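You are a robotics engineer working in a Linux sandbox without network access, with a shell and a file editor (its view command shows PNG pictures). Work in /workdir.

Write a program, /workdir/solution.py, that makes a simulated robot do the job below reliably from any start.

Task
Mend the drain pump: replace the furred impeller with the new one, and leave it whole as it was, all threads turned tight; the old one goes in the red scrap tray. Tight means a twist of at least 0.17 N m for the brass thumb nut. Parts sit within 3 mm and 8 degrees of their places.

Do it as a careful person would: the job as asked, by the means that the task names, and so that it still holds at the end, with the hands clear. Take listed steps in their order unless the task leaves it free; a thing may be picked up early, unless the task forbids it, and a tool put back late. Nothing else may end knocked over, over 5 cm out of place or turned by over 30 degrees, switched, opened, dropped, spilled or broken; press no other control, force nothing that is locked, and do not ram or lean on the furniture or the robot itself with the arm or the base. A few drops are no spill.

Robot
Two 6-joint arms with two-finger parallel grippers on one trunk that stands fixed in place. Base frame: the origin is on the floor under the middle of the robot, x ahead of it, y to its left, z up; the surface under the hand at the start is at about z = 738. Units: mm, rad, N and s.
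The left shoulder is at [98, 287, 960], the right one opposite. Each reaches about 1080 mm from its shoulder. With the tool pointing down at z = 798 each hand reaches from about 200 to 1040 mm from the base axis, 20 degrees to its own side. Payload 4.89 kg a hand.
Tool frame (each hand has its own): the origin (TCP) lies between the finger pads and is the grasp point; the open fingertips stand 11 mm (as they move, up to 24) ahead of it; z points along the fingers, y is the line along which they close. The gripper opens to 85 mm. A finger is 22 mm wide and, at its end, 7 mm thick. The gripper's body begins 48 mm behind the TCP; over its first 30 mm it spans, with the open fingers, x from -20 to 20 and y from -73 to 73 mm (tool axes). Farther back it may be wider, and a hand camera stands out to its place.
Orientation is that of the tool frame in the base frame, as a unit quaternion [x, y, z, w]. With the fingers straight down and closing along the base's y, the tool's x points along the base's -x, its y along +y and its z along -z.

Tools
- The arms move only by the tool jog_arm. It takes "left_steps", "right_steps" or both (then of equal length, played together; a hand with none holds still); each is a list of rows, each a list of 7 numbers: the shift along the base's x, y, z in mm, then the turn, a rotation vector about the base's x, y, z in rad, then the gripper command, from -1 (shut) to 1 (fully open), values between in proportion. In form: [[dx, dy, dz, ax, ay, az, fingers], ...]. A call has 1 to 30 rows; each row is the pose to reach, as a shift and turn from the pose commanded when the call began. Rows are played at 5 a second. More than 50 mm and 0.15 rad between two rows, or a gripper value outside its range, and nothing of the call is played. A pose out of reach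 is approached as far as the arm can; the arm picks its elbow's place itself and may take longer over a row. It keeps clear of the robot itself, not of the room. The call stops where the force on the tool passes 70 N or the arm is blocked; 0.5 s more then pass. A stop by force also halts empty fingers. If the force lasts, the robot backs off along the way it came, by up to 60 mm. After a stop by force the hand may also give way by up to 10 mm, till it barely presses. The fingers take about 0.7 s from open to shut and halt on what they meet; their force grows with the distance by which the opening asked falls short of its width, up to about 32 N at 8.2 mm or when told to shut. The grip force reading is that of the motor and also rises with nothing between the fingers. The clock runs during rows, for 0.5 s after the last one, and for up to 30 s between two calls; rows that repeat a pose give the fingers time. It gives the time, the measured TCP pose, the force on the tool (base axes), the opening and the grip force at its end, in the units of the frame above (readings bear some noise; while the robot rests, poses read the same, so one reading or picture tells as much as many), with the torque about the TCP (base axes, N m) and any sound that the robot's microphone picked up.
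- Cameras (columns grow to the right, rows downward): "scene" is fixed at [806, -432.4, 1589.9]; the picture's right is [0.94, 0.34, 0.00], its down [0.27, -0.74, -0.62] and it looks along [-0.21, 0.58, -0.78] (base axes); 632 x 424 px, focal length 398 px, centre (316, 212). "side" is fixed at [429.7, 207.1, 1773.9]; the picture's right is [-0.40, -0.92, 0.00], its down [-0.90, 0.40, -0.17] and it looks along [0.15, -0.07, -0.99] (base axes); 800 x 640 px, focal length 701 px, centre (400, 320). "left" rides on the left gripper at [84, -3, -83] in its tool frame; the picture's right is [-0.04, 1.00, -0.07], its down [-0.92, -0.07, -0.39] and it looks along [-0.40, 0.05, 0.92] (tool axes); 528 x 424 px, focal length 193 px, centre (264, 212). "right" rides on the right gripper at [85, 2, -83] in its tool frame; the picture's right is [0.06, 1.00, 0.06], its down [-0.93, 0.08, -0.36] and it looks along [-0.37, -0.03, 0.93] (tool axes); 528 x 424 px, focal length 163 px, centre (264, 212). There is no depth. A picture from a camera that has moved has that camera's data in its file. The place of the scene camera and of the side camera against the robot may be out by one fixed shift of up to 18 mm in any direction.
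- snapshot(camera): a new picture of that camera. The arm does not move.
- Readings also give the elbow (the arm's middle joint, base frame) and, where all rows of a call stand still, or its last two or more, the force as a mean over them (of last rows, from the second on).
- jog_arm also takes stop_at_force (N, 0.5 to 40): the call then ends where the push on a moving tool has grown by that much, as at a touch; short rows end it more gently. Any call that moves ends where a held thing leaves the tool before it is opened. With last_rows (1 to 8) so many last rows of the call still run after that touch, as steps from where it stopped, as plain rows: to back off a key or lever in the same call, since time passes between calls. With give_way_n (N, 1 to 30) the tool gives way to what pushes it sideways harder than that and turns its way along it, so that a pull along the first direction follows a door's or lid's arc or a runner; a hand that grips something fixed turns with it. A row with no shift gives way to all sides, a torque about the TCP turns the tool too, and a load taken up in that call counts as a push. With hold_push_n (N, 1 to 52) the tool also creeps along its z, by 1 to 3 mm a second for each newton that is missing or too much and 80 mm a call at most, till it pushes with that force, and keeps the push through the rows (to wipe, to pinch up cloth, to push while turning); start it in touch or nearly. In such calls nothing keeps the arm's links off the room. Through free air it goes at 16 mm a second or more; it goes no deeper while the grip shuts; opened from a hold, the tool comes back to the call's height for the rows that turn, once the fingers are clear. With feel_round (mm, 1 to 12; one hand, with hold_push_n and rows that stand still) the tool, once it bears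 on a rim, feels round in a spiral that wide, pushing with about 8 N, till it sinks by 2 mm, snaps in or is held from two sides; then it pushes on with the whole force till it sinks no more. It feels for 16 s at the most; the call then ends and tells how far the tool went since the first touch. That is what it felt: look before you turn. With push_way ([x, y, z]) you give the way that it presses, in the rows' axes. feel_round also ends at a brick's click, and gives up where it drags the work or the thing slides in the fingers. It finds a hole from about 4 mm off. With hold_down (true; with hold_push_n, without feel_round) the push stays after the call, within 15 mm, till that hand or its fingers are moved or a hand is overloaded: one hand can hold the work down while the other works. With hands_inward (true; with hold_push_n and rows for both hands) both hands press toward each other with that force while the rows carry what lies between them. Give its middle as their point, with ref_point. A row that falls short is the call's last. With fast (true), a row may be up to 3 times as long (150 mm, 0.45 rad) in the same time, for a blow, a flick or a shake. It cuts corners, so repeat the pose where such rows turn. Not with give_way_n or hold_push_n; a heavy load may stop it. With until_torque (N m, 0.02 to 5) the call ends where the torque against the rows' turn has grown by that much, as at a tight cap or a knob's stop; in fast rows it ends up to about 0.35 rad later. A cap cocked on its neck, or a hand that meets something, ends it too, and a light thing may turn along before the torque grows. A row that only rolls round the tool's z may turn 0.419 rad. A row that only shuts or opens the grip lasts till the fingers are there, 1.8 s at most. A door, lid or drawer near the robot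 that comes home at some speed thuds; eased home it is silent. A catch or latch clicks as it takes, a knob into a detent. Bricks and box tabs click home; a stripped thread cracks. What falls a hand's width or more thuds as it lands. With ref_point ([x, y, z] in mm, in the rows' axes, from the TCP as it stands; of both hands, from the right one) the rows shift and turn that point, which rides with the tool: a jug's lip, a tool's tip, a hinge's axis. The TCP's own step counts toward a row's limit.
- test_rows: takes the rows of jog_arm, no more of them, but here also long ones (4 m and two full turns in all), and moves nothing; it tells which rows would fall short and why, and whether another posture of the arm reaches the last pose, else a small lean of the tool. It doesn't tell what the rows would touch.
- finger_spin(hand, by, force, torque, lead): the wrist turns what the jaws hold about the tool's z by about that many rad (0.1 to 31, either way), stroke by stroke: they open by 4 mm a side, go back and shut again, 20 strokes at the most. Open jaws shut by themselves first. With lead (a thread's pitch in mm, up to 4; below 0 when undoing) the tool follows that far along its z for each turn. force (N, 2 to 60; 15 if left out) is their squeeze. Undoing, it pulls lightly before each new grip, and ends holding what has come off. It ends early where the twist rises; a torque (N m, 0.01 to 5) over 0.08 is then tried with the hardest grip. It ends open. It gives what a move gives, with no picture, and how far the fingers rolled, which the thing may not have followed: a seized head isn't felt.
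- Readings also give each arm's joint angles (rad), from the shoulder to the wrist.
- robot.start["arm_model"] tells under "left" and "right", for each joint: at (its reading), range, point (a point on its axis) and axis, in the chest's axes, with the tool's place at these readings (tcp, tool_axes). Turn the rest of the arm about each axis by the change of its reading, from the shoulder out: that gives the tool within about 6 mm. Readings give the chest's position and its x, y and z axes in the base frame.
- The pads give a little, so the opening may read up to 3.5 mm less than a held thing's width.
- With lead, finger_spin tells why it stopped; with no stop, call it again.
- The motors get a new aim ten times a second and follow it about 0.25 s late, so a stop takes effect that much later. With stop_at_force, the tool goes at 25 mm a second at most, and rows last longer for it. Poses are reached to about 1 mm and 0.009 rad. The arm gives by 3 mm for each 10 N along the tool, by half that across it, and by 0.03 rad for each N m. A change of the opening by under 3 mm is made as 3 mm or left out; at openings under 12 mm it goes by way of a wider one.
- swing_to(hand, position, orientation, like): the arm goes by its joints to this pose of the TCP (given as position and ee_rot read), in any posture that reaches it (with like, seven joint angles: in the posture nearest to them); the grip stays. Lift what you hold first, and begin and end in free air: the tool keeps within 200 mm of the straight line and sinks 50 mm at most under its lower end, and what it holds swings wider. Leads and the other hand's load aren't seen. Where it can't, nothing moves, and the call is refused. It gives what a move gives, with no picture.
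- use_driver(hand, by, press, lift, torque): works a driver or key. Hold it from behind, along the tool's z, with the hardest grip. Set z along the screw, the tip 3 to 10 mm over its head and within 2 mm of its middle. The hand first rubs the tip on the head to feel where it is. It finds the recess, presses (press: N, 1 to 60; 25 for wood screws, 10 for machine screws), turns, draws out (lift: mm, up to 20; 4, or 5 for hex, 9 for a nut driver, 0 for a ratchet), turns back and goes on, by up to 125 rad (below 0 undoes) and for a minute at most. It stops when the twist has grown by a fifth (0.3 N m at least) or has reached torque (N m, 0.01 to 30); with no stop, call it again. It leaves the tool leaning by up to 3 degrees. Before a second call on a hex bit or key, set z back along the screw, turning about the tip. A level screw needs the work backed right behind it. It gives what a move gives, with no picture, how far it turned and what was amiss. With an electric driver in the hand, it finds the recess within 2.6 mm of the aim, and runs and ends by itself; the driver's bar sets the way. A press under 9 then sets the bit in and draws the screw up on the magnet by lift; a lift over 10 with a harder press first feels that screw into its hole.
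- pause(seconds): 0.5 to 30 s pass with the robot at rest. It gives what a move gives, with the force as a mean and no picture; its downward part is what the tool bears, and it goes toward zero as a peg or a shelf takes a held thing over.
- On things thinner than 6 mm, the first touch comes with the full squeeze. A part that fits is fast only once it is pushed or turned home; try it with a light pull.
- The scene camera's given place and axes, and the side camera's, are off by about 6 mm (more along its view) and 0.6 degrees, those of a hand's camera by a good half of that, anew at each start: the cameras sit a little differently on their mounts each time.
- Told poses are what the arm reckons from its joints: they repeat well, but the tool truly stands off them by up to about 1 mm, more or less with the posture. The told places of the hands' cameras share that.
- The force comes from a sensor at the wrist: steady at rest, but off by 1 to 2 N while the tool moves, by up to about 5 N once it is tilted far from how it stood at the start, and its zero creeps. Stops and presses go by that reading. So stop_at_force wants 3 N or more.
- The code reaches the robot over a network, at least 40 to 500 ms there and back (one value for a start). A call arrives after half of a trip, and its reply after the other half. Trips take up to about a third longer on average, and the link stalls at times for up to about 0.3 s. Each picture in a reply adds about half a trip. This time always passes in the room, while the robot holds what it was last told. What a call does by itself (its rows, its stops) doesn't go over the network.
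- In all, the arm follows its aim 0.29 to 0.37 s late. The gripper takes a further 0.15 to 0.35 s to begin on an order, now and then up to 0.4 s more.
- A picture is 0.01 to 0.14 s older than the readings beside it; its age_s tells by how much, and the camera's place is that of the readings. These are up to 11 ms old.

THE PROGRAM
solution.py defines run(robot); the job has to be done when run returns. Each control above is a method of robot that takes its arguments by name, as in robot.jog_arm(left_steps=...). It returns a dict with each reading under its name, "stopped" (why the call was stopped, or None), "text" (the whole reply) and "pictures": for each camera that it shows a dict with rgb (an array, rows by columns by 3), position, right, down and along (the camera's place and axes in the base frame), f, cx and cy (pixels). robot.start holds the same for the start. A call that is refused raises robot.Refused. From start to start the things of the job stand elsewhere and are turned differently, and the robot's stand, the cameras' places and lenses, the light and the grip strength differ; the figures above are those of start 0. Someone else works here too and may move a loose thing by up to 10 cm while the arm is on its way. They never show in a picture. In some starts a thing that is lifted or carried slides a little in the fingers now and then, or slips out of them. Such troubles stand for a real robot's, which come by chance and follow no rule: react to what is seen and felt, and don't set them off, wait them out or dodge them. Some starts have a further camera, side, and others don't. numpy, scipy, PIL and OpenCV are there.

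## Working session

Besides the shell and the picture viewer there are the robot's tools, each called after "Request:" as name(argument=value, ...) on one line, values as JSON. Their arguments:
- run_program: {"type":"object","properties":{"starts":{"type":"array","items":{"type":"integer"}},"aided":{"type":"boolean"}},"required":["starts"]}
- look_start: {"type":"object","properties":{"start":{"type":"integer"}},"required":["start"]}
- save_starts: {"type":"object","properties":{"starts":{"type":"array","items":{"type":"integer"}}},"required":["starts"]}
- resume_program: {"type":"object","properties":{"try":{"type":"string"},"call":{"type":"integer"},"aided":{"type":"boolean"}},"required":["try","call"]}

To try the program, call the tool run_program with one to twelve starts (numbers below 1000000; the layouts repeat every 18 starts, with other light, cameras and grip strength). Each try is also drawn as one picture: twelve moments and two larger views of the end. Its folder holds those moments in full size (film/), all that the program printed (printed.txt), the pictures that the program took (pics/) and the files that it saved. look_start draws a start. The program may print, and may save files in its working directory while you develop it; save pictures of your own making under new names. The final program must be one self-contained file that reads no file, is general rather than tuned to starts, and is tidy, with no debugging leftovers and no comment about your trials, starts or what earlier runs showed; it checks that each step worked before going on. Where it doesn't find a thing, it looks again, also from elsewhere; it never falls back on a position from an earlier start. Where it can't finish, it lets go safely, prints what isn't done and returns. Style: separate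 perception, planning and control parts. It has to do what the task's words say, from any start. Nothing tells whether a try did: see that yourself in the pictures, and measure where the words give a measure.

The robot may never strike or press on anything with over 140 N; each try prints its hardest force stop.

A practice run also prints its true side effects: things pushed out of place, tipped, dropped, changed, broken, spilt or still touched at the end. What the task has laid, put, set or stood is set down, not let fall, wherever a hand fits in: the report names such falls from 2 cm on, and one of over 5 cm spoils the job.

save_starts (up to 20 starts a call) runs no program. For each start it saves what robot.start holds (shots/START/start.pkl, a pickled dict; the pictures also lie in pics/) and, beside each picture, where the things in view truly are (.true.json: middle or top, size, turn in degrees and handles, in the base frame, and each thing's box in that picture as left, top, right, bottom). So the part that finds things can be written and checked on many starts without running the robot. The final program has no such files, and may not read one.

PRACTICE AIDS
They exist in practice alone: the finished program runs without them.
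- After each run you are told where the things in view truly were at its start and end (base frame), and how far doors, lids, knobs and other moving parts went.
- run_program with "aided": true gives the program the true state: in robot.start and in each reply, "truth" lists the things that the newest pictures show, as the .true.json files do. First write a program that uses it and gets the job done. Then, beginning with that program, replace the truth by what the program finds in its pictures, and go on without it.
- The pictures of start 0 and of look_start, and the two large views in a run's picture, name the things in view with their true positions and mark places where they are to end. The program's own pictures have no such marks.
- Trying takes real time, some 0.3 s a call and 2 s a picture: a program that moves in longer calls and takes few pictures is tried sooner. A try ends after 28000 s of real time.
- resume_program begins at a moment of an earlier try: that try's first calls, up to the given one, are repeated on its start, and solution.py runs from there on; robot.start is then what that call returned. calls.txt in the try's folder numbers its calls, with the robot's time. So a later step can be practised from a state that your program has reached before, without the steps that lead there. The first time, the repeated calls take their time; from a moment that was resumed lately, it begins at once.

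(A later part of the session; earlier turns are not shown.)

```bash
cd /workdir/dev; wc -l src/*; cat src/f_job.py
```

```text
  127 src/a_geometry.py
  363 src/b_models.py
  461 src/c_perception.py
  228 src/d_planning.py
  156 src/e_control.py
  724 src/f_job.py
 2059 total
# ======================================================================================
# The job
# ======================================================================================

TIGHT = 0.17
BENCH_MIDDLE = np.array([680.0, 0.0, 0.0])
BENCH_RADIUS = 560.0
LOOKOUTS = np.array([(680, -60, 0), (680, 220, 0), (560, 480, 0), (460, 120, 0)], float)
HIGH_UP = 140.0
BOTH_SIDES = (-1.0, 1.0)
ALL_ROUND = (-2.2, -0.75, 0.75, 2.2)


class Handling:
    """Looking for things, taking them and putting them down, with one hand helping the other."""

    def __init__(self, robot):
        self.robot, self.scene = robot, Scene()
        self.hand, self.helper = Arm(robot, "left"), Arm(robot, "right")
        self.hold = self.in_hand = None
        self.failed_grasps = []
        self.steadying = False
        self.pump_views = []

    # ----- getting about

    def cruise_height(self):
        hang = fingertip_reach(0)
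        if self.scene.held:
            hang = max(hang, -self.scene.held.at(self.in_hand).lowest)
        return self.scene.skyline + 14 + hang

    def go(self, *waypoints, **options):
        try:
            self.hand.go(*waypoints, **options)
        finally:
            self.check_hold()

    def travel(self, goal, opening=None, wary=False):
        """Take the hand up, across and down to a pose; if wary, it feels its way down."""
        hand, reach = self.hand, self.hand.reach
        height = max(self.cruise_height() + 30 * max(hand.aim.tilt, goal.tilt), goal.p[2])
        up = reach.drawn_in(Pose(at_height(hand.aim.p, max(height, hand.aim.p[2])), hand.aim.R))
        across = reach.drawn_in(Pose(at_height(goal.p, height), goal.R))
        if up.p[2] > hand.aim.p[2] + 1:
            self.go(up, step=25)
        route = [across]
        if max(up.tilt, across.tilt) < 0.02 and abs(reach.wrist(across) - reach.wrist(up)) > 1.2:
            route.insert(0, reach.over(up.p, reach.wrist(across)))
        if length(goal.p - across.p) > 0.01 and not wary:
            route.append(goal)
        self.go(*route, opening=opening)
        if wary and hand.feel(goal.p - hand.aim.p, step=5, force=6):
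            raise Setback("something is in the hand's way")

    def withdraw(self, arm):
        """Take an empty hand up and to its own side."""
        rest = arm.reach.over(at_height(arm.reach.base + (360, 130 * arm.reach.side, 0), 1090))
        lifted = Pose(at_height(arm.aim.p, max(arm.aim.p[2], self.scene.skyline + 90)), arm.aim.R)
        arm.go(arm.reach.drawn_in(lifted), rest)

    # ----- looking

    def look_around(self, point, wrists=BOTH_SIDES, above=0.0):
        """Views from over a point, with the camera swung to its different sides."""
        reach, views = self.hand.reach, []
        place = reach.drawn_in(Pose(at_height(point, self.cruise_height() + above))).p
        for wrist in sorted(wrists, reverse=bool(reach.wrist(self.hand.aim) > 0)):
            move = self.go if views else self.travel
            move(reach.over(place, wrist), opening=None if self.scene.held else 70)
            views.append(self.look())
        return views

    def look(self):
        view = self.hand.look()
        if self.scene.held:
            for corners in self.scene.held.at(self.in_hand).pieces():
                view.gripper.shape.solid(corners)
        return view

    def overviews(self, near):
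        """Views from high over the bench, place after place, beginning near a point."""
        for place in sorted(LOOKOUTS * (1, self.hand.reach.side, 1), key=lambda p: apart(p, near)):
            yield place, self.look_around(place, above=HIGH_UP)

    def likely_places(self, thing):
        """Where to look for a thing, and how far round.

        That is where it last was, then wherever something is like it, then on the pump.
        """
        scene = self.scene
        if thing.pose is not None:
            yield thing.pose.p, 160
        self.stop_steadying()
        for lookout, views in self.overviews(BENCH_MIDDLE if thing.pose is None else thing.pose.p):
            for place in scene.sightings(thing, views, lookout, 330):
                if apart(place, self.helper.pose.p) > 200:
                    yield place, 50
        yield scene.motor.pose.p, 130

    def look_closely(self, part, views):
        """Views of a part from all round, and from low down if it lies in the clear."""
        scene = self.scene
        self.stop_steadying()
        clear = (apart(part.middle, scene.motor.pose.p) > 140
                 and not scene.unrest(part, part.middle, views))
        above = max(part.corners[:, 2].max() + 10 - scene.skyline, -70.0) if clear else 0.0
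        return self.look_around(part.middle, ALL_ROUND, above)

    def locate(self, thing):
        """Find a loose thing and measure it from right above. Gives the views."""
        scene = self.scene
        for place, radius in self.likely_places(thing):
            views = self.look_around(place)
            if not scene.find(thing, views, place, radius):
                continue
            if thing in scene.fallen:
                views = self.look_closely(thing, views)
            elif apart(thing.middle, place) > 40:
                views = self.look_around(thing.middle)
            else:
                return views
            if scene.find(thing, views, thing.middle, 30):
                return views
        if thing is not scene.tray:
            scene.fallen.add(thing)
        raise Setback(f"the {thing.name} can't be found")

    def locate_pump(self):
        motor, above = self.scene.motor, 0.0
        for _ in range(4):
            place = motor.pose.p
            self.pump_views = self.look_around(place, above=above)
            found = self.scene.track_pump(self.pump_views, place, 160 + above)
            if found and not above and apart(motor.pose.p, place) < 40:
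                return
            above = 0.0 if found else HIGH_UP
        raise Setback("the pump can't be found")

    def touch(self, top, opening):
        """Feel with the fingertips for the height of a top that has been seen."""
        hand, tips = self.hand, fingertip_reach(0)
        self.travel(hand.reach.over(top + (tips + 12) * UP), opening)
        touched = hand.feel(-24 * UP, step=1, force=5)
        height = hand.pose.p[2] - tips
        hand.go(hand.aim.shifted(12 * UP))
        if not touched or abs(height - top[2]) > 10:
            raise Setback("the pump is not where it was seen")
        return height

    # ----- holding

    def take(self, part):
        """Note that the shut fingers now carry this part."""
        self.scene.held, self.in_hand = part, self.hand.pose.inverse() @ part.pose
        self.in_hand.p[1] -= self.in_hand.apply(self.hold.pinch)[1]
        self.scene.fallen.discard(part)
        if part in self.scene.fitted:
            self.scene.fitted.remove(part)

    def check_hold(self):
        """Keep the held part's pose up to date, and notice if it has gone."""
        part = self.scene.held
        if part:
            part.pose = self.hand.pose @ self.in_hand
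            if self.hand.opening < 0.3 * self.hold.width:
                self.scene.held = None
                self.scene.fallen.add(part)
                part.pose = self.scene.guess(part, part.pose.p).pose
                raise Setback(f"the {part.name} slipped out of the fingers")

    def check_grasp(self, view=None):
        """Look how the part sits in the fingers. True if it sits straight and deep enough."""
        seen = self.scene.see_held(view or self.hand.look())
        if seen is None:
            return False
        self.scene.held.pose, self.in_hand = seen, self.hand.pose.inverse() @ seen
        return self.hold.is_true(self.in_hand)

    def reach_for(self, part, grasp, views, hold=None):
        """Bring the open fingers round a part, with a last look on the way, and shut them."""
        hand, self.hold = self.hand, hold or Hold(part)
        offset = grasp.p - part.middle
        self.travel(grasp @ Pose(25 * UP), self.hold.opening, wary=part in self.scene.fallen)
        if not self.scene.confirm(part, [*views, self.look()]):
            raise Setback(f"the {part.name} is no longer where it was seen")
        grasp = Pose(part.middle + offset, grasp.R)
        hand.go(grasp @ Pose(22 * UP))
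        met = hand.feel(grasp.p - hand.aim.p, step=3, force=5)
        if met and length(grasp.p - hand.pose.p) > (10 if self.hold.rough else 2.5):
            raise Setback(f"the fingers met something on their way to the {part.name}")
        hand.rest()
        width = self.hold.width
        if not (hand.shut_on(width) or self.hold.rough and hand.opening > width / 2):
            raise Setback(f"the fingers missed the {part.name}")

    def pick_up(self, part, views, goal=None):
        scene, hand = self.scene, self.hand
        if apart(part.middle, self.helper.pose.p) < 180:
            self.stop_steadying()
        hold, grasp = plan_grasp(hand.reach, part, scene.others(part), self.failed_grasps, goal)
        try:
            self.reach_for(part, grasp, views, hold)
        except Setback:
            self.failed_grasps.append(grasp)
            scene.fallen.add(part)
            raise
        self.failed_grasps.clear()
        self.take(part)
        self.go(hand.aim.shifted(25 * UP), step=10)

    def fetch(self, part, goal=None):
        """End with a loose part sitting straight in the fingers, taking it anew if need be."""
        for _ in range(6):
            if self.scene.held is not part:
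                self.pick_up(part, self.locate(part), goal)
            if self.check_grasp():
                return
            self.park()
        raise Setback(f"the {part.name} won't sit straight in the fingers")

    def put_aside(self, part):
        """End with a loose part standing upright on the bench, clear of the pump."""
        for _ in range(6):
            if self.scene.held is not part:
                views = self.locate(part)
                if part.pose.tilt < 0.15 and apart(part.middle, self.scene.motor.pose.p) > 130:
                    return self.scene.fallen.discard(part)
                self.pick_up(part, views)
            self.park()
        raise Setback(f"the {part.name} won't stand on the bench")

    def release(self):
        """Open the fingers a little and draw them off the part."""
        self.scene.held = None
        self.hand.open_to(max(self.hold.opening if self.hold else 0, self.hand.opening + 8))
        self.hand.go(self.hand.aim @ Pose(25 * UP), step=10)

    def lower(self, depth, step=1.5):
        """Lower the held part by so much, or until it touches. True on a touch."""
        touched = self.hand.feel(-depth * UP, step)
        self.check_hold()
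        return touched

    def set_down(self, point):
        part, hand = self.scene.held, self.hand
        goal = plan_set_down(hand.reach, hand.pose, part, self.hold, point, self.scene.others(part))
        self.travel(goal.shifted(45 * UP))
        if self.lower(33, step=5):
            raise Setback(f"something lies where the {part.name} was to go")
        if not self.lower(25 + BOARD_THICKNESS):
            raise Setback(f"there is nothing under the {part.name} to set it on")
        if not self.hold.is_true(self.in_hand):
            self.scene.fallen.add(part)
        self.release()

    def bare_spot(self, part, margin=35.0):
        scene, reach = self.scene, self.hand.reach
        wish = scene.motor.pose.p + (-30, 190 * reach.side, 0)
        return plan_parking(reach, scene, part, wish, margin, self.look_around(wish))

    def park(self):
        """Set the held part, if any, down where it has room to topple, as it may."""
        part = self.scene.held
        if part:
            self.set_down(self.bare_spot(part, margin=60.0))
            self.scene.fallen.add(part)

    # ----- the helping hand

    def steady(self, plan, force):
        """Hold the pump down with the other hand."""
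        helper, self.steadying = self.helper, True
        pose, opening = plan(helper.reach, self.scene.motor)
        helper.go((pose @ Pose(110 * UP)).shifted(70 * UP), (pose @ Pose(30 * UP)).shifted(10 * UP),
                  opening=opening)
        blocked = helper.feel(pose.p + 5 * UP - helper.aim.p, step=5, force=8)
        helper.tare()
        if blocked or not helper.feel(-14 * UP, force=5):
            raise Setback("the other hand did not meet the pump where it was seen")
        helper.hold_down(force)
        if helper.push < force / 2:
            raise Setback("the other hand could not hold the pump down")

    def stop_steadying(self):
        if self.steadying:
            self.helper.lift_off()
            self.helper.go(self.helper.aim @ Pose(90 * UP))
            self.withdraw(self.helper)
            self.steadying = False


class Repair(Handling):
    """The steps of the job. Each looks afresh, so that it can be taken again after a setback."""

    def __init__(self, robot):
        super().__init__(robot)
        self.pump_shift = np.zeros(3)
        self.rim = None
        self.last_wrist = {}

    def opening_steps(self, nuts):
        housing = self.scene.housing
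        return [*((f"take off {self.label(n)}", self.take_off, n, self.unscrew) for n in nuts),
                ("take off the housing", self.take_off, housing, self.lift_housing)]

    def closing_steps(self, nuts):
        return [("refit the housing", self.fit_housing),
                *((f"start {self.label(n)}", self.start_nut, n) for n in nuts)]

    def steps(self):
        nuts = self.scene.nuts
        return [("find the pump", self.survey),
                ("measure the pump's height", self.touch_pump),
                ("find the scrap tray", self.locate, self.scene.tray),
                ("find the new impeller", self.locate, self.scene.new),
                ("bring the pump within reach", self.draw_pump_in),
                *self.opening_steps(nuts),
                ("take off the furred impeller", self.remove_old),
                ("fit the new impeller", self.fit_new),
                *self.closing_steps(nuts),
                *((f"screw down {self.label(n)}", self.run_down, n) for n in nuts),
                ("tighten the thumb nuts", self.tighten),
                ("put the pump back in its place", self.return_pump),
                ("check the pump", self.inspect),
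                ("leave the furred impeller in the scrap tray", self.scrap_old)]

    def detour(self):
        """Steps that open the pump again, if a nut has fallen beside or into the housing."""
        scene = self.scene
        started = [nut for nut in scene.nuts if nut in scene.fitted]
        for nut in scene.fallen.intersection(scene.nuts) if scene.housing in scene.fitted else ():
            if not scene.held and apart(nut.middle, scene.motor.pose.p) < 100:
< truncated lines 341-361 >
...er = self.helper, self.hand
                self.withdraw(self.helper)
            high = self.look_around(centre, (-0.8, 0.8), above=100)
            if not scene.sight_pump(high, centre, 160):
                continue
            self.pump_views = self.look_around(scene.motor.pose.p, ALL_ROUND, above=10)
            if scene.calibrate(high + self.pump_views):
                return
        raise Setback("the pump can't be found")

    def touch_rim(self):
        """The height of the fitted housing's inlet, as felt."""
        housing = self.scene.housing
        return self.touch(housing.point(HOUSING_TOP * UP), 19 * housing.size)

    def touch_pump(self):
        """Make seen heights and felt ones agree."""
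        scene = self.scene
        self.locate_pump()
        error = self.touch_rim() - scene.housing.point(HOUSING_TOP * UP)[2]
        self.hand.camera_error[2] += error
        scene.put_pump(scene.motor.pose.shifted(error * UP))
        self.locate_pump()

    def carry_pump(self, shift):
        """Move the closed pump by its inlet, barely off the board."""
        scene, hand = self.scene, self.hand
        self.stop_steadying()
        self.locate_pump()
        before = scene.motor.pose.p
        grip = scene.housing.pose.p + Hold(scene.housing).grasp().p
        self.reach_for(scene.housing, hand.reach.over(grip), self.pump_views)
        if not (hand.shift(10 * UP) or hand.shift(shift, step=5)):
            hand.shift(-10 * UP)
        self.release()
        scene.put_pump(scene.motor.pose.shifted((hand.pose.p - grip) * FLAT))
        self.locate_pump()
        self.pump_shift += scene.motor.pose.p - before

    def draw_pump_in(self):
        reach, motor = self.hand.reach, self.scene.motor
        for _ in range(3):
            far = at_height(motor.pose.p - 55 * reach.inward(motor.pose.p), self.cruise_height())
            if reach.excess(Pose(far)) < 0:
                return
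            self.carry_pump((reach.excess(Pose(far)) + 10) * reach.inward(far))
        raise Setback("the pump is out of reach")

    def return_pump(self):
        self.stop_steadying()
        if length(self.pump_shift) > 10:
            self.carry_pump(-self.pump_shift)
        if length(self.pump_shift) > 10:
            raise Setback("the pump did not come along")

    def steady_base(self):
        self.locate_pump()
        if not self.steadying:
            self.draw_pump_in()
            self.steady(plan_corner_hold, 25)
            self.locate_pump()

    # ----- taking it apart

    def grip_fitted_nut(self, nut, wrist):
        grasp = self.hand.reach.over(nut.pose.p + Hold(nut).grasp().p, wrist)
        self.reach_for(nut, grasp, self.pump_views)

    def regrip(self, nut, wrist, place):
        hand, hold = self.hand, Hold(nut)
        hand.open_to(hold.opening)
        hand.go(hand.reach.over(place, hand.reach.wrist(hand.aim)), hand.reach.over(place, wrist))
        if not hand.shut_on(hold.width):
            raise Setback("the fingers missed the thumb nut")

    def is_fast(self):
        """Pull lightly on what the fingers hold. True if it stays where it is."""
        self.hand.shift(2.5 * UP)
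        return self.hand.push < -2.2

    def unscrew(self, nut):
        hand, rise = self.hand, THREAD_PITCH * WRIST_LIMIT / np.pi
        self.steady_base()
        self.grip_fitted_nut(nut, -WRIST_LIMIT)
        place, in_hand = hand.aim.p, hand.pose.inverse() @ nut.pose
        for stroke in range(16):
            if stroke:
                self.regrip(nut, -WRIST_LIMIT, place + min(stroke * rise, 6) * UP)
            hand.roll_to(WRIST_LIMIT, rise)
            if not self.is_fast() and not self.is_fast():
                nut.pose = hand.pose @ in_hand
                self.take(nut)
                return self.go(hand.aim.shifted(12 * UP), step=4)
        raise Setback("the thumb nut does not come off")

    def lift_housing(self, housing):
        hand = self.hand
        self.locate_pump()
        self.reach_for(housing, hand.reach.over(housing.pose.p + Hold(housing).grasp().p),
                       self.pump_views)
        self.take(housing)
        hand.shift(8 * UP)
        if hand.push < -6:
            hand.shift(-8 * UP)
            self.leave_fitted(housing)
            raise Setback("the housing does not lift off")
        self.go(hand.aim.shifted(25 * UP), step=4)

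    def take_off(self, part, undo):
        """Undo a part from the pump and stand it on the bench."""
        if part in self.scene.fitted:
            spot = self.bare_spot(part)
            undo(part)
            self.set_down(spot)
        self.put_aside(part)

    def pull_old(self):
        scene, hand, old = self.scene, self.hand, self.scene.old
        self.stop_steadying()
        old.pose = scene.seat(old)
        self.locate_pump()
        straddle, _ = plan_straddle(self.helper.reach, scene.motor)
        grasp = Pose.facing(scene.seat(old).p + Hold(old).grasp().p, bearing(straddle.R[:, 2]))
        wrist = np.clip(hand.reach.wrist(grasp), -WRIST_LIMIT, WRIST_LIMIT)
        self.reach_for(old, hand.reach.over(grasp.p, wrist), self.pump_views)
        start, in_hand = hand.pose.p[2], hand.pose.inverse() @ old.pose
        self.steady(plan_straddle, 50)
        while hand.push < -7 or hand.pose.p[2] < start + 12:
            if hand.push < -54 or hand.aim.p[2] > start + 45:
                hand.shift((start - hand.aim.p[2]) * UP)
                raise Setback("the furred impeller does not come off")
            hand.shift(5 * UP, step=1)
            if not hand.holds(Hold(old).width):
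                raise Setback("the fingers slid off the furred impeller")
        old.pose = hand.pose @ in_hand
        self.take(old)
        self.go(hand.aim.shifted(15 * UP), step=4)
        self.check_grasp()
        self.stop_steadying()

    def in_tray(self):
        scene, old, tray = self.scene, self.scene.old, self.scene.tray
        views = self.locate(tray)
        bottom = tray.point(TRAY_FLOOR * UP)
        return (scene.find(old, views, bottom, TRAY_HALF, bottom[2] - scene.floor)
                and abs(tray.local(old.middle)[:2]).max() < TRAY_HALF - DISC_RADIUS / 2)

    def scrap_old(self):
        scene = self.scene
        if scene.held is not scene.old:
            if self.in_tray():
                return
            self.pick_up(scene.old, self.locate(scene.old))
        self.locate(scene.tray)
        bottom = scene.tray.point(TRAY_FLOOR * UP)
        self.set_down(bottom + 8 * self.hand.reach.inward(bottom))
        if not self.in_tray():
            raise Setback("the furred impeller is not in the tray")

    def remove_old(self):
        """Pull it off and scrap it. If scrapping fails, the last step comes back to that."""
        if self.scene.old in self.scene.fitted:
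            self.pull_old()
        if not self.attempt(self.scrap_old):
            self.park()

    # ----- putting it together

    def over_seat(self, part, height):
        """The hand's pose that has its part so high above its seat."""
        seat, reach = self.scene.seat(part).shifted(height * UP), self.hand.reach
        if part.shape is NUT:
            R = reach.over(seat.p, WRIST_LIMIT).R
            return Pose(seat.p - R @ self.in_hand.p, R)
        easy = reach.neutral_yaw(seat.p) + self.in_hand.yaw
        yaw = easy + wrap(seat.yaw - easy, part.shape.period)
        return Pose.facing(seat.p, yaw) @ self.in_hand.inverse()

    def thread_on(self, part, tips, within):
        """Lower the held part over the shaft or the studs, to within so much of its seat.

        tips is how far above its seat it first meets them. If it does not slide on, places
        close by are tried.
        """
        scene, hand = self.scene, self.hand
        above = self.over_seat(part, 0)
        self.travel(Pose(at_height(above.p, self.cruise_height()), above.R))
        view = hand.look()
        if not self.check_grasp(view):
            raise Setback(f"the {part.name} has slid in the fingers")
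        if not scene.pump_in_place(view):
            self.locate_pump()
        self.travel(self.over_seat(part, tips + 10))
        for aside in (0 * UP, *circle(0 * UP, 0.9, 6), *circle(0 * UP, 1.8, 9)):
            self.go(self.over_seat(part, tips + 3).shifted(aside), step=4)
            hand.tare()
            for _ in range(2):
                self.lower(scene.gap(part) + 4, step=1.2)
                if scene.gap(part) <= within:
                    return
        self.go(hand.aim.shifted(20 * UP), step=4)
        self.park()
        raise Setback(f"the {part.name} does not go on")

    def leave_fitted(self, part):
        self.check_hold()
        self.scene.fitted.append(part)
        self.scene.held = None

    def is_seated(self, part, views, within):
        seat = self.scene.seat(part)
        return (self.scene.confirm(part, views) and length(part.pose.p - seat.p) < within
                and (part.shape is not HOUSING or abs(wrap(part.pose.yaw - seat.yaw)) < 0.1))

    def check_seated(self, part):
        self.locate_pump()
        if not self.is_seated(part, self.pump_views, 2.5):
            self.scene.fitted.remove(part)
            raise Setback(f"the {part.name} is not in its seat")

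    def fit_new(self):
        hand, new = self.hand, self.scene.new
        if new not in self.scene.fitted:
            self.locate_pump()
            self.fetch(new)
            self.thread_on(new, tips=22, within=8)
            for force in (58, 66):
                hand.press(force)
                if self.is_fast():
                    break
            hand.press(25)
            self.leave_fitted(new)
            self.release()
        self.check_seated(new)

    def fit_housing(self):
        hand, housing = self.hand, self.scene.housing
        if housing not in self.scene.fitted:
            self.locate_pump()
            self.fetch(housing, self.scene.seat(housing))
            self.thread_on(housing, tips=28, within=4)
            hand.press(10)
            self.leave_fitted(housing)
            self.release()
        self.check_seated(housing)
        self.rim = self.touch_rim()

    def start_nut(self, nut):
        """Set a nut on its stud and turn it until the thread has caught."""
        hand = self.hand
        if nut in self.scene.fitted:
            return
        if nut is self.scene.held or nut in self.scene.fallen:
            self.put_aside(nut)
        self.steady_base()
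        self.fetch(nut)
        if not self.steadying:
            self.steady_base()
        self.thread_on(nut, tips=(STUD_TOP - NUT_SEAT) * nut.size, within=9)
        place = hand.pose.p
        for stroke in range(3):
            if stroke:
                hand.shift(-1.5 * UP)
                self.regrip(nut, WRIST_LIMIT, place)
            hand.shift(-1.5 * UP)
            hand.roll_to(-WRIST_LIMIT, -0.7, until_torque=0.15)
            hand.shift(1.5 * UP)
            if self.is_fast():
                hand.shift(-2.5 * UP)
                self.leave_fitted(nut)
                return self.release()
        self.go(hand.aim.shifted(15 * UP), step=4)
        raise Setback("the thumb nut's thread does not catch")

    def run_down(self, nut):
        """Screw a nut down to just short of the housing; one alone would pull it askew."""
        hand, lead = self.hand, THREAD_PITCH * nut.size / (2 * np.pi)
        for _ in range(6):
            self.steady_base()
            gap = self.touch(nut.point(NUT_TOP * UP), 0) - self.rim + NUT_UNDER_RIM * nut.size
            angle = min(0.85 * gap, gap - 0.38) / lead
            if angle < 0.4:
                return
            strokes = int(angle / (2 * WRIST_LIMIT)) + 1
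            swing = angle / strokes
            nut.pose = Pose(at_height(nut.pose.p, self.scene.seat(nut).p[2] + gap))
            self.grip_fitted_nut(nut, swing / 2)
            for stroke in range(strokes):
                if stroke:
                    self.regrip(nut, swing / 2, hand.aim.p)
                snug = hand.roll_to(-swing / 2, -lead * swing, until_torque=0.2)
                nut.pose = nut.pose.shifted(-lead * swing * UP)
                if snug:
                    break
            self.release()
            if gap < 1.5:
                return
        raise Setback("the thumb nut does not run down")

    def twist_up(self, nut):
        """Turn a nut on a little, stopping once the wrist measures twice the twist asked for.

        The fingers take it as they last left it. Gives the angle that they turned.
        """
        hand, angle = self.hand, 0.0
        wrist = wrap(self.last_wrist.get(nut, 2.0) - 0.6, np.pi) + 0.6
        self.grip_fitted_nut(nut, wrist)
        while hand.twist < 2 * TIGHT and angle < 0.85:
            angle += 0.15 if angle > 0.08 and abs(hand.twist) < TIGHT / 2 else 0.05
            hand.roll_to(wrist - angle)
        self.last_wrist[nut] = wrist - angle
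        self.release()
        return angle

    def tighten(self):
        """Tighten the nuts in turn, round after round, until none of them yields any more."""
        for _ in range(16):
            self.steady_base()
            if max([self.twist_up(nut) for nut in self.scene.nuts]) < 0.27:
                return
        raise Setback("the thumb nuts don't get tight")

    def inspect(self):
        self.locate_pump()
        for part in self.scene.outer_parts():
            if not self.is_seated(part, self.pump_views, 2.5):
                raise Setback(f"the {part.name} is not in its seat")

    # ----- seeing it through

    def recover(self):
        """After a setback, free the hands from whatever they are not meant to carry."""
        if self.scene.held is None:
            self.release()
        self.stop_steadying()

    def attempt(self, action, *arguments):
        for _ in range(8):
            try:
                action(*arguments)
                return True
            except (Setback, self.robot.Refused) as setback:
                print(f"setback: {setback}")
                self.quietly(self.recover)
        return False

    def quietly(self, action, *arguments):
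        try:
            action(*arguments)
        except (Setback, self.robot.Refused) as setback:
            print(f"setback: {setback}")

    def work_through(self, steps):
        """Take the steps in order. Gives those that are left when one of them keeps failing."""
        return list(itertools.dropwhile(lambda step: self.attempt(*step[1:]), steps))

    def run(self):
        steps = self.work_through(self.steps())
        if self.detour():
            steps = self.work_through(self.detour() + steps)
        self.attempt(self.park)
        self.quietly(self.stop_steadying)
        self.attempt(self.withdraw, self.hand)
        if steps:
            print("not done: " + "; ".join(step[0] for step in steps))
        else:
            print("done: new impeller fitted, pump closed and tight, old impeller in the tray")


def run(robot):
    Repair(robot).run()
```

```bash
cd /workdir/dev; sed -n 338,365p src/f_job.py; cat src/d_planning.py src/e_control.py
```

```text
    def label(self, nut):
        return f"{nut.name} {self.scene.nuts.index(nut) + 1}"

    # ----- getting ready

    def survey(self):
        scene, start = self.scene, self.robot.start
        given = [self.hand.view_from(start), self.helper.view_from(start),
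                 View(start["pictures"]["scene"])]
        self.withdraw(self.helper)
        for place, views in itertools.chain([(BENCH_MIDDLE, given)], self.overviews(BENCH_MIDDLE)):
            if not scene.sight_pump(views, place, BENCH_RADIUS):
                continue
            centre = scene.motor.pose.p
            if apart(centre, self.helper.reach.base) < apart(centre, self.hand.reach.base) - 80:
                self.hand, self.helper = self.helper, self.hand
                self.withdraw(self.helper)
            high = self.look_around(centre, (-0.8, 0.8), above=100)
            if not scene.sight_pump(high, centre, 160):
                continue
            self.pump_views = self.look_around(scene.motor.pose.p, ALL_ROUND, above=10)
            if scene.calibrate(high + self.pump_views):
                return
        raise Setback("the pump can't be found")

    def touch_rim(self):
        """The height of the fitted housing's inlet, as felt."""

# ======================================================================================
# Planning: what an arm can reach, how to take a thing, where to put it, where to hold.
# ======================================================================================

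WRIST_LIMIT = 2.8
TILT_LIMIT = 1.05


class Reach:
    """An arm's geometry: its upright first axis, with the tool set off to one side."""

    TOOL, SET_OFF, WRIST_LINK, STRETCH, JOINT_RADIUS = 242.0, 133.0, 100.0, 803.0, 62.0

    def __init__(self, base):
        self.base = np.asarray(base, float)
        self.side = np.sign(self.base[1])

    def neutral_yaw(self, point):
        """The hand's yaw over this point with the wrist in the middle of its range."""
        skew = np.arcsin(min(1.0, self.SET_OFF / apart(point, self.base)))
        return bearing(point - self.base) + self.side * skew

    def wrist(self, pose):
        return wrap(pose.yaw - self.neutral_yaw(pose.apply(self.TOOL * UP)))

    def over(self, point, wrist=0.0):
        """The upright hand at this point, with this wrist angle."""
        return Pose.facing(point, self.neutral_yaw(point) + wrist)

    def joints(self, pose):
        """Where the three wrist joints are, from the forearm out."""
        last = pose.apply(self.TOOL * UP)
        across = heading(self.neutral_yaw(last) + np.pi / 2)
        middle = last + self.WRIST_LINK * unit(np.cross(pose.R @ UP, across))
        return np.array([middle + self.side * self.SET_OFF * across, middle, last])

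    def excess(self, pose):
        """How far a pose of the hand lies beyond reach; negative if it is within it."""
        return length(self.joints(pose)[0] - self.base) - self.STRETCH

    def inward(self, point):
        return unit((self.base - point) * FLAT)

    def drawn_in(self, pose):
        """The pose, moved towards the arm as far as needed to reach it."""
        while self.excess(pose) > 0:
            pose = pose.shifted(3 * self.inward(pose.p))
        return pose

    def leant(self, pose, pivot, lift):
        """The pose, leant about a pivot as far as needed to reach it from lift above."""
        R = turn(0.02 * np.cross(UP, self.inward(pivot)))
        while self.excess(pose.shifted(lift * UP)) > 0 and pose.tilt <= TILT_LIMIT:
            pose = Pose(pivot + R @ (pose.p - pivot), R @ pose.R)
        return pose

    def allows(self, pose):
        """True if the hand can come down to this pose, with the wrist high and on the near side."""
        return (pose.tilt <= TILT_LIMIT and pose.R[0, 2] < 0.35
                and abs(self.wrist(pose)) <= WRIST_LIMIT - 0.3 * pose.tilt
                and self.excess(pose.shifted(40 * UP)) <= 0
                and self.joints(pose)[:, 2].min() > pose.p[2] + self.JOINT_RADIUS)


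class Hold:
    """How a part is pinched: its width there, and the height of the fingertips on it.

    A rough hold takes it round its widest part, with room to spare; it will do to stand it up.
    """

    def __init__(self, part, rough=False):
        k, self.rough = part.size, rough
        if part.shape is NUT:
            width, self.tips, spare = NUT_WIDTH, NUT_TOP * k - 8.5, 18.0 if rough else 8.5
        elif part.shape is HOUSING and rough:
            width, self.tips, spare = 2 * HOUSING_RADIUS, 10.0, 14.0
        elif part.shape is HOUSING:
            width, self.tips, spare = 2 * INLET_RADIUS, HOUSING_TOP * k - 16.0, 17.0
        elif rough:
            width, self.tips, spare = 2 * DISC_RADIUS, -2.0, 13.0
        else:
            width, self.tips, spare = 2 * HUB_RADIUS, VANE_TOP * k + 1.8, 13.0
        self.width, self.opening = width * k, width * k + spare
        self.pinch = (self.tips + 5.0) * UP

    def grasp(self, twist=0.0, pitch=0.0):
        """The hand's pose in the part's frame; a pitch tips it about the line of the pinch."""
        R = turn(twist * UP) @ turn((0, pitch, 0))
        return Pose(self.pinch + R @ UP * (fingertip_reach(0) - 5.0), R)

    def grasps(self, up, pitch):
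        """The grasps at this pitch, for a part in whose frame this direction points up."""
        return [self.grasp(bearing(up) + twist, way * pitch)
                for twist in angles(24) for way in ((1, -1) if pitch else (1,))]

    def is_true(self, in_hand):
        """True if a part at this pose in the hand's frame sits straight and as deep as meant."""
        off = in_hand.apply(self.pinch) - self.grasp().inverse().apply(self.pinch)
        return not self.rough and in_hand.tilt < 0.12 and length(off) < 3


class EndHold(Hold):
    """A lying nut is pinched by its two ends where it has rolled against an edge."""

    def __init__(self, nut):
        super().__init__(nut, rough=True)
        self.width = NUT_TOP * nut.size
        self.opening, self.pinch = self.width + 11, self.width / 2 * UP

    def grasps(self, up, pitch):
        return [Pose.facing(self.pinch, bearing(up) + way * pitch)
                @ Pose.facing((fingertip_reach(0) - 3, -4 * way, 0), roll, (0, np.pi / 2, 0))
                for way in (1, -1) for roll in (np.pi / 2, -np.pi / 2)]


def room_for(reach, hand, obstacles):
    """The least distance from the obstacles to the hand or the wrist behind it."""
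    points, joints = hand.corners, reach.joints(hand.pose)
    near = [thing for thing in obstacles if apart(thing.pose.p, hand.pose.p) < 300]
    return min([thing.clearance(joints) - reach.JOINT_RADIUS for thing in obstacles]
               + [min(thing.clearance(points), hand.clearance(thing.corners)) for thing in near])


def reachable(reach, part, hold, pitch, least_lift):
    """The reachable grasps of a hold at this pitch, each with the hand's pose for it.

    The hand is lifted as far as needed to keep the fingertips off what the part lies on.
    """
    shut, floor = Thing("hand", hand_shape(hold.width)), part.lowest + 1.5
    for grasp in hold.grasps(UP @ part.pose.R, pitch):
        lift = max(least_lift, floor - shut.at(part.pose @ grasp).lowest)
        pose = (part.pose @ grasp).shifted(lift * UP)
        if lift <= 12 and abs(pose.R[2, 1]) <= (0.15 if lift else 0.5) and reach.allows(pose):
            yield grasp, pose


def plan_grasp(reach, part, obstacles, failed, goal=None):
    """A hold on a part and the hand's pose for it, as deep and as straight as can be.

    Poses like those that have failed are passed over. goal is where the part is to go.
    """
    holds = [Hold(part), Hold(part, rough=True)] + ([EndHold(part)] if part.shape is NUT else [])
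    for lift, hold in itertools.product((0, 2, 4), holds if len(failed) < 2 else holds[::-1]):
        opened, shut = (Thing("hand", hand_shape(width)) for width in (hold.opening, hold.width))
        for pitch in np.arange(0, np.pi, 0.1):
            options = []
            for grasp, pose in reachable(reach, part, hold, pitch, lift):
                if (any(pose.is_near(other, 15, 0.25) for other in failed)
                        or opened.at(pose).clearance(part.corners) < 1):
                    continue
                room = room_for(reach, opened.at(pose), obstacles)
                if room > 2 + 5 * pose.tilt and room_for(reach, shut.at(pose), obstacles) > 0:
                    roll = max(abs(reach.wrist(p @ grasp)) for p in (part.pose, goal or part.pose))
                    cost = roll + 4 * abs(pose.R[2, 1]) + 2 * pose.R[2, 0] - min(room, 30) / 10
                    options.append((cost, pose))
            if options:
                return hold, min(options, key=first)[1]
    raise Setback(f"the hand can't get at the {part.name}")


def plan_set_down(reach, start, part, hold, point, obstacles):
    """The pose of the hand that has its part on a point, as nearly upright as can be."""
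    in_hand, hand = start.inverse() @ part.pose, Thing("hand", hand_shape(hold.width))
    for tilt in np.linspace(TILT_LIMIT - 0.01, 0, 11):
        options = []
        for yaw in angles(24):
            upright = Pose.facing(point, yaw) @ in_hand.inverse()
            pose = Pose.facing(point, upright.yaw, unit(upright.lean) * min(upright.tilt, tilt))
            pose = reach.leant(pose.shifted(point - part.at(pose @ in_hand).middle), point, 80)
            lowest = min(part.at(pose @ in_hand).lowest, hand.at(pose).lowest)
            pose = pose.shifted((point[2] - lowest) * UP)
            room = room_for(reach, hand.at(pose.shifted(5 * UP)), obstacles)
            camera_clear = pose.apply(WRIST.corners)[:, 2].min() > point[2] + 10
            if reach.allows(pose) and camera_clear and room > 2 + 5 * pose.tilt:
                roll = abs(reach.wrist(pose) - np.clip(reach.wrist(start), -1.6, 1.6))
                options.append((roll - min(room, 40) / 10 - 2 * reach.side * pose.R[1, 2], pose))
        if options:
            return min(options, key=first)[1]
    raise Setback(f"the hand has no room to set the {part.name} down")


def plan_parking(reach, scene, part, wish, margin, views):
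    """A bare spot for a part near the wished place, out of the other hand's way."""
    cell, radius = 3.0, part.size * apart(part.shape.corners, 0).max()
    grid, others = ground(wish, 240, cell), scene.others(part)
    across = 2 * round((radius + 22) / cell) + 1
    patch = cv2.getStructuringElement(cv2.MORPH_ELLIPSE, (across, across))
    cost = 5 * np.maximum(cv2.dilate(clutter(views, grid, others), patch), 0.2)
    cost += apart(grid, wish) / 120 + 2 * ((grid[..., 1] - scene.motor.pose.p[1]) * reach.side < 0)
    cost += np.maximum(apart(grid, reach.base) - reach.STRETCH, 0) / 20
    for thing in others:
        room = apart(grid, thing.pose.p) - apart(thing.corners, thing.pose.p).max() - radius
        cost += np.maximum(margin - room, 0) / 5
    return grid[np.unravel_index(cost.argmin(), cost.shape)]


def slanted(point, way, slant, twist):
    """A pose at a point, whose wrist leans over towards a bearing."""
    return Pose.facing(point, way + twist, slant * heading(way + np.pi / 2))


def plan_corner_hold(reach, motor):
    """Shut fingertips on a corner of the base, which keep the pump from turning.

    Gives (pose, opening).
    """
    corners = motor.point(box((-65, 65), (-48, 48), (BASE_TOP,)))
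    point = min(corners, key=lambda corner: apart(corner, reach.base))
    outward = bearing(point - motor.pose.p)
    way = outward + np.clip(wrap(bearing(reach.inward(point)) - outward), -0.7, 0.7)
    pose = slanted(point, way, 0.87, reach.side * np.pi / 2)
    return pose @ Pose((0, 7 * np.sign(pose.R[2, 1]), fingertip_reach(0))), 0.0


def plan_straddle(reach, motor):
    """Fingertips on the plate at both sides of the impeller, which keep the pump from lifting.

    They come in from over a stud, as there is no room between two. Gives (pose, opening).
    """
    easy = bearing(reach.inward(motor.pose.p)) - 0.45 * reach.side
    off = wrap(motor.pose.yaw + STUD_ANGLES[0] - easy, 2 * np.pi / len(STUD_ANGLES))
    way = easy + off - np.clip(off, -0.15, 0.15)
    opening = 2 * DISC_RADIUS * motor.size + 11
    pose = slanted(motor.point(PLATE_TOP * UP) + 14 * heading(way), way, 1.0, np.pi)
    return pose @ Pose((11, 0, fingertip_reach(opening))), opening


# ======================================================================================
# Control
# ======================================================================================

TURNED_OVER = np.diag([-1.0, 1.0, -1.0])


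class Arm:
    """One arm. Its aim is the pose of the hand last commanded, which rows count from."""

    ROWS, STEP, TURN_STEP, ROLL_STEP = 30, 35.0, 0.135, 0.41

    def __init__(self, robot, side):
        start = robot.start
        self.robot, self.side, self.reply = robot, side, start
        first_axis = np.array(start["arm_model"][side]["point"][0], float)
        self.reach = Reach(start["chest position"] + first_axis @ np.array(start["chest axes"]))
        self.camera_error = np.zeros(6)
        self.aim = self.pose
        self.fingers = 1.0
        self.zero = 0.0, 0.0

    def read(self, name):
        return np.array(self.reply[f"{self.side}_{name}"], float)

    @property
    def pose(self):
        return Pose(self.read("position"),
                    Rotation.from_quat(self.read("ee_rot")).as_matrix() @ TURNED_OVER)

    @property
    def opening(self):
        return float(self.read("opening"))

    @property
    def push(self):
        """The upward force on the tool since it was last tared."""
        return self.read("contact_force")[2] - self.zero[0]

    @property
    def twist(self):
        """The torque on the tool about the vertical; tightening makes it rise."""
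        return self.read("torque")[2] - self.zero[1]

    def tare(self):
        self.zero = self.read("contact_force")[2], self.read("torque")[2]

    def view_from(self, reply):
        gripper = Thing("gripper", gripper_shape(self.opening), self.pose)
        return View(reply["pictures"][self.side], gripper, self.camera_error)

    def look(self):
        return self.view_from(self.robot.snapshot(camera=self.side))

    def play(self, poses, **options):
        """Go through the poses, a row each. True if the call was stopped on the way."""
        for begin in range(0, len(poses), self.ROWS):
            part, rows, turned = poses[begin:begin + self.ROWS], [], np.zeros(3)
            for pose in part:
                short = turn_vector(pose.R @ self.aim.R.T)
                ways = short, short - 2 * np.pi * unit(short)
                turned = min(ways, key=lambda way: length(way - turned))
                rows.append([*map(float, pose.p - self.aim.p), *map(float, turned), self.fingers])
            self.reply = self.robot.jog_arm(**{f"{self.side}_steps": rows}, **options)
            stopped = bool(self.reply["stopped"])
            if stopped and "row's line" in self.reply["text"]:
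                way = unit(part[-1].p - self.aim.p)
                self.aim = self.aim.shifted(way * ((self.pose.p - self.aim.p) @ way))
            elif stopped or "hold_push_n" in options:
                self.aim = self.pose
            else:
                self.aim = part[-1]
            if stopped:
                return True
        return False

    def stretch(self, start, end, step=STEP):
        """The rows from one pose to another, turning the way that the wrist allows."""
        def unwound(pose):
            return self.reach.neutral_yaw(pose.apply(Reach.TOOL * UP)) + self.reach.wrist(pose)

        shift, lean, yaw = end.p - start.p, end.lean - start.lean, unwound(end) - unwound(start)
        rolling = length(shift) < 0.9 and max(start.tilt, end.tilt) < 0.02
        count = int(max(length(shift) / step, np.hypot(yaw, length(lean))
                        / (self.ROLL_STEP if rolling else self.TURN_STEP))) + 1
        return [Pose.facing(start.p + t * shift, start.yaw + t * yaw, start.lean + t * lean)
                for t in np.linspace(0, 1, count + 1)[1:]]

    def go(self, *waypoints, opening=None, step=STEP):
        """Move through free air, and make sure of getting there."""
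        if opening is not None:
            self.ask_opening(opening)
        poses, goal, force = [], waypoints[-1], self.read("contact_force")
        for start, end in zip((self.aim, *waypoints), waypoints):
            poses += self.stretch(start, end, step) + [end]
        for _ in range(2):
            if self.play(poses):
                break
            if self.pose.is_near(goal, 2.5, 0.025):
                return
            self.aim = self.pose
            if length(self.read("contact_force")) > length(force) + 8:
                break
            poses = self.stretch(self.aim, goal, step) + [goal]
        raise Setback(f"the {self.side} hand did not get where it was sent")

    def shift(self, shift, step=2.0):
        """A short, slow move that may press or pull on something."""
        end = self.aim.shifted(shift)
        return self.play(self.stretch(self.aim, end, step) + [end, end])

    def feel(self, shift, step=1.5, force=4.0):
        """Move until something is touched. True if it was."""
        return self.play(self.stretch(self.aim, self.aim.shifted(shift), step), stop_at_force=force)

    def hold_down(self, force):
        """Press straight down, and keep pressing while the other hand works."""
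        self.play([self.aim] * 10, hold_push_n=force, push_way=[0, 0, -1], hold_down=True)

    def lift_off(self):
        """End a hold-down."""
        self.shift((8 + max(self.push, 0) / 1.6) * UP, step=5)
        self.aim = self.pose

    def press(self, force):
        """Sink until the hand presses about this hard, then stop pressing where it is."""
        for _ in range(12):
            missing = force - self.push
            if missing < 3 or self.shift(-min(missing / 3, 4) * UP):
                break
        self.shift((self.pose.p[2] - self.aim.p[2]) * UP, step=3)

    def roll_to(self, wrist, rise=0.0, **options):
        end = self.reach.over(self.aim.p + rise * UP, wrist)
        return self.play(self.stretch(self.aim, end), **options)

    def rest(self):
        self.play([self.aim] * 2)

    def ask_opening(self, opening):
        self.fingers = float(np.clip(opening / 42.5 - 1, -1, 1))

    def open_to(self, opening):
        self.ask_opening(opening)
        self.play([self.aim])

    def shut_on(self, width):
        """Shut the fingers. True if they have met something about this wide."""
        self.tare()
        self.open_to(0)
        return self.holds(width)

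    def holds(self, width):
        return -4.5 < self.opening - width < 3.5
```

```bash
cd /workdir/dev; cat pl.py ps.py pc.py un.py; python pl.py 032_start444246 0 200 | cut -c1-140; awk 'NR>=343 && NR<=430' ../runs/032_start444246/calls.txt | paste - - - - 
```

```text
import sys,json,glob,numpy as np
run=sys.argv[1];a,b=int(sys.argv[2]),int(sys.argv[3])
for f in sorted(glob.glob(f'/workdir/runs/{run}/pics/*.json'),key=lambda f:int(f.split('/')[-1].split('_')[0])):
    n=int(f.split('/')[-1].split('_')[0])
    if a<=n<=b:
        j=json.load(open(f));print(f.split('/')[-1],np.round(j['position']),np.round(j['along'],2))
import sys,cv2,numpy as np,glob
from util import *
run=sys.argv[1];crop=eval(sys.argv[2]);ims=[]
for n in sys.argv[3:]:
    f=glob.glob(f'/workdir/runs/{run}/pics/{int(n):03d}_*.png')[0]
    im=cv2.imread(f)[...,::-1]
    if crop: x0,y0,x1,y1=crop;im=cv2.resize(im[y0:y1,x0:x1],None,fx=400/(x1-x0),fy=400/(x1-x0),interpolation=cv2.INTER_CUBIC)
    im=np.ascontiguousarray(im);cv2.putText(im,n,(4,16),0,.5,(0,255,0),1);ims.append(im)
sheet(ims,4 if crop else 3,'a.png')
import sys,cv2,numpy as np,glob
from util import *
ims=[]
for spec in sys.argv[1:]:
    run,X,w,ns=spec.split(':')
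    for n in ns.split(','):
        p=loadpic(glob.glob(f'/workdir/runs/{run}/pics/{int(n):03d}_*.png')[0])
        im=crop(p,eval(X),float(w),320);cv2.putText(im,n,(4,16),0,.5,(0,255,0),1);ims.append(im)
sheet(ims,4,'a.png')
from vis import *
def mount(ref):
    n=shots(ref)[-1];v=shot(ref,n);return v.told.inverse()@v.gripper.pose,v.p['err']
def uview(run,n,ref,opening=70):
    m,err=mount(ref);p=loadpic(glob.glob(f'/workdir/runs/{run}/pics/{n:03d}_*.png')[0])
    v=M.View(p);v=M.View(p,M.Thing('g',M.gripper_shape(opening),v.told@m),err);v.rgb=p['rgb'];return v
def scene_of(ref,n):
    v=shot(ref,n);s=M.Scene();s.fitted=[];nuts=list(s.nuts)
    for t in v.things:
        o={'pump':s.motor,'housing':s.housing,'furred impeller':s.old,'new impeller':s.new,'scrap tray':s.tray}.get(t.name) or nuts.pop(0)
        o.pose,o.size=t.pose,t.size
        if t.fitted: s.fitted.append(o)
    return s
000_left.json [ 577.  253. 1167.] [ 0.5  -0.01 -0.87]
000_scene.json [ 560. -577. 1453.] [ 0.4   0.66 -0.64]
000_side.json [ 469. -124. 2052.] [ 0.27  0.09 -0.96]
000_right.json [ 531. -226. 1114.] [ 0.43  0.03 -0.9 ]
004_left.json [ 794.   59. 1095.] [ 0.43  0.26 -0.87]
006_left.json [ 811.  169. 1095.] [ 0.25 -0.43 -0.87]
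009_left.json [ 933.  144. 1018.] [-0.39 -0.31 -0.87]
011_left.json [ 830.  151. 1018.] [ 0.27 -0.42 -0.87]
013_left.json [ 814.   46. 1018.] [ 0.44  0.24 -0.87]
016_left.json [ 912.   20. 1018.] [-0.18  0.47 -0.87]
018_left.json [827.  30. 995.] [ 0.37  0.34 -0.87]
021_left.json [848. 158. 995.] [ 0.15 -0.48 -0.86]
028_left.json [848. 158. 995.] [ 0.16 -0.47 -0.87]
031_left.json [827.  30. 995.] [ 0.37  0.34 -0.87]
035_left.json [ 616. -103. 1135.] [ 0.44  0.23 -0.87]
037_left.json [ 669.   16. 1135.] [ 0.02 -0.5  -0.87]
040_left.json [756. -38. 995.] [ 0.02 -0.5  -0.87]
042_left.json [ 702. -157.  995.] [ 0.44  0.23 -0.87]
046_left.json [ 615. -103. 1134.] [ 0.44  0.23 -0.87]
048_left.json [ 668.   16. 1135.] [ 0.03 -0.5  -0.87]
051_left.json [688. 134. 995.] [ 0.11 -0.49 -0.87]
053_left.json [655.   8. 995.] [ 0.4   0.3  -0.87]
055_left.json [827.  31. 995.] [ 0.37  0.33 -0.87]
058_left.json [848. 159. 994.] [ 0.15 -0.48 -0.87]
061_left.json [802. 100. 991.] [ 0.48 -0.13 -0.87]
076_left.json [792. 180. 995.] [ 0.16 -0.47 -0.87]
078_left.json [773.  52. 995.] [ 0.37  0.34 -0.87]
081_left.json [759. 231. 995.] [ 0.27  0.41 -0.87]
083_left.json [747. 360. 995.] [ 0.26 -0.42 -0.87]
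085_left.json [792. 180. 995.] [ 0.16 -0.48 -0.87]
088_left.json [773.  51. 995.] [ 0.37  0.34 -0.87]
096_left.json [772.  51. 995.] [ 0.37  0.34 -0.87]
098_left.json [792. 180. 995.] [ 0.16 -0.48 -0.86]
100_left.json [943.  99. 995.] [-0.49 -0.04 -0.87]
145_left.json [758. 232. 994.] [ 0.28  0.42 -0.86]
147_left.json [747. 362. 994.] [ 0.27 -0.43 -0.86]
149_left.json [746. 360. 994.] [ 0.27 -0.42 -0.86]
151_left.json [758. 231. 995.] [ 0.27  0.41 -0.87]
154_left.json [772.  51. 994.] [ 0.37  0.34 -0.86]
156_left.json [793. 181. 994.] [ 0.16 -0.48 -0.87]
158_left.json [898. 178. 994.] [-0.49 -0.07 -0.87]
194_left.json [790. 279. 995.] [ 0.24  0.44 -0.87]
197_left.json [769. 408. 995.] [ 0.3  -0.41 -0.86]
199_left.json [747. 360. 994.] [ 0.27 -0.42 -0.86]
343 727.2 s jog_arm	344 729.1 s jog_arm	345 730.6 s jog_arm	346 732.2 s jog_arm
347 734.6 s jog_arm	348 738.8 s jog_arm	349 739.0 s snapshot	350 741.1 s jog_arm
351 741.3 s snapshot	352 743.4 s jog_arm	353 743.5 s snapshot	354 745.7 s jog_arm
355 745.8 s snapshot	356 777.9 s jog_arm	357 778.1 s snapshot	358 779.9 s jog_arm
359 780.1 s snapshot	360 782.0 s jog_arm	361 782.2 s snapshot	362 784.1 s jog_arm
363 784.3 s snapshot	364 815.8 s jog_arm	365 822.5 s jog_arm	366 824.0 s jog_arm
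367 830.8 s jog_arm	368 832.3 s jog_arm	369 832.5 s snapshot	370 833.9 s jog_arm
371 835.7 s jog_arm	372 837.1 s jog_arm	373 838.7 s jog_arm	374 841.0 s jog_arm
375 844.6 s jog_arm	376 844.8 s snapshot	377 846.9 s jog_arm	378 847.1 s snapshot
379 849.2 s jog_arm	380 849.4 s snapshot	381 851.5 s jog_arm	382 851.6 s snapshot
383 883.7 s jog_arm	384 883.9 s snapshot	385 885.8 s jog_arm	386 886.0 s snapshot
387 887.8 s jog_arm	388 888.0 s snapshot	389 890.0 s jog_arm	390 890.1 s snapshot
391 921.6 s jog_arm	392 925.2 s jog_arm	393 932.0 s jog_arm	394 933.2 s jog_arm
395 933.4 s snapshot	396 934.8 s jog_arm	397 937.4 s jog_arm	398 938.6 s jog_arm
399 940.8 s jog_arm	400 942.4 s jog_arm	401 942.6 s snapshot	402 944.0 s jog_arm
403 945.8 s jog_arm	404 947.4 s jog_arm	405 949.0 s jog_arm	406 952.0 s jog_arm
407 952.2 s snapshot	408 954.3 s jog_arm	409 954.5 s snapshot	410 956.6 s jog_arm
411 956.8 s snapshot	412 958.9 s jog_arm	413 959.1 s snapshot	414 991.3 s jog_arm
415 994.0 s jog_arm	416 994.2 s snapshot	417 996.3 s jog_arm	418 996.6 s snapshot
419 1014.3 s jog_arm	420 1014.5 s snapshot	421 1016.6 s jog_arm	422 1016.8 s snapshot
423 1035.1 s jog_arm	424 1035.2 s snapshot	425 1037.3 s jog_arm	426 1037.5 s snapshot
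427 1054.0 s jog_arm	428 1054.2 s snapshot	429 1056.3 s jog_arm	430 1056.5 s snapshot
```

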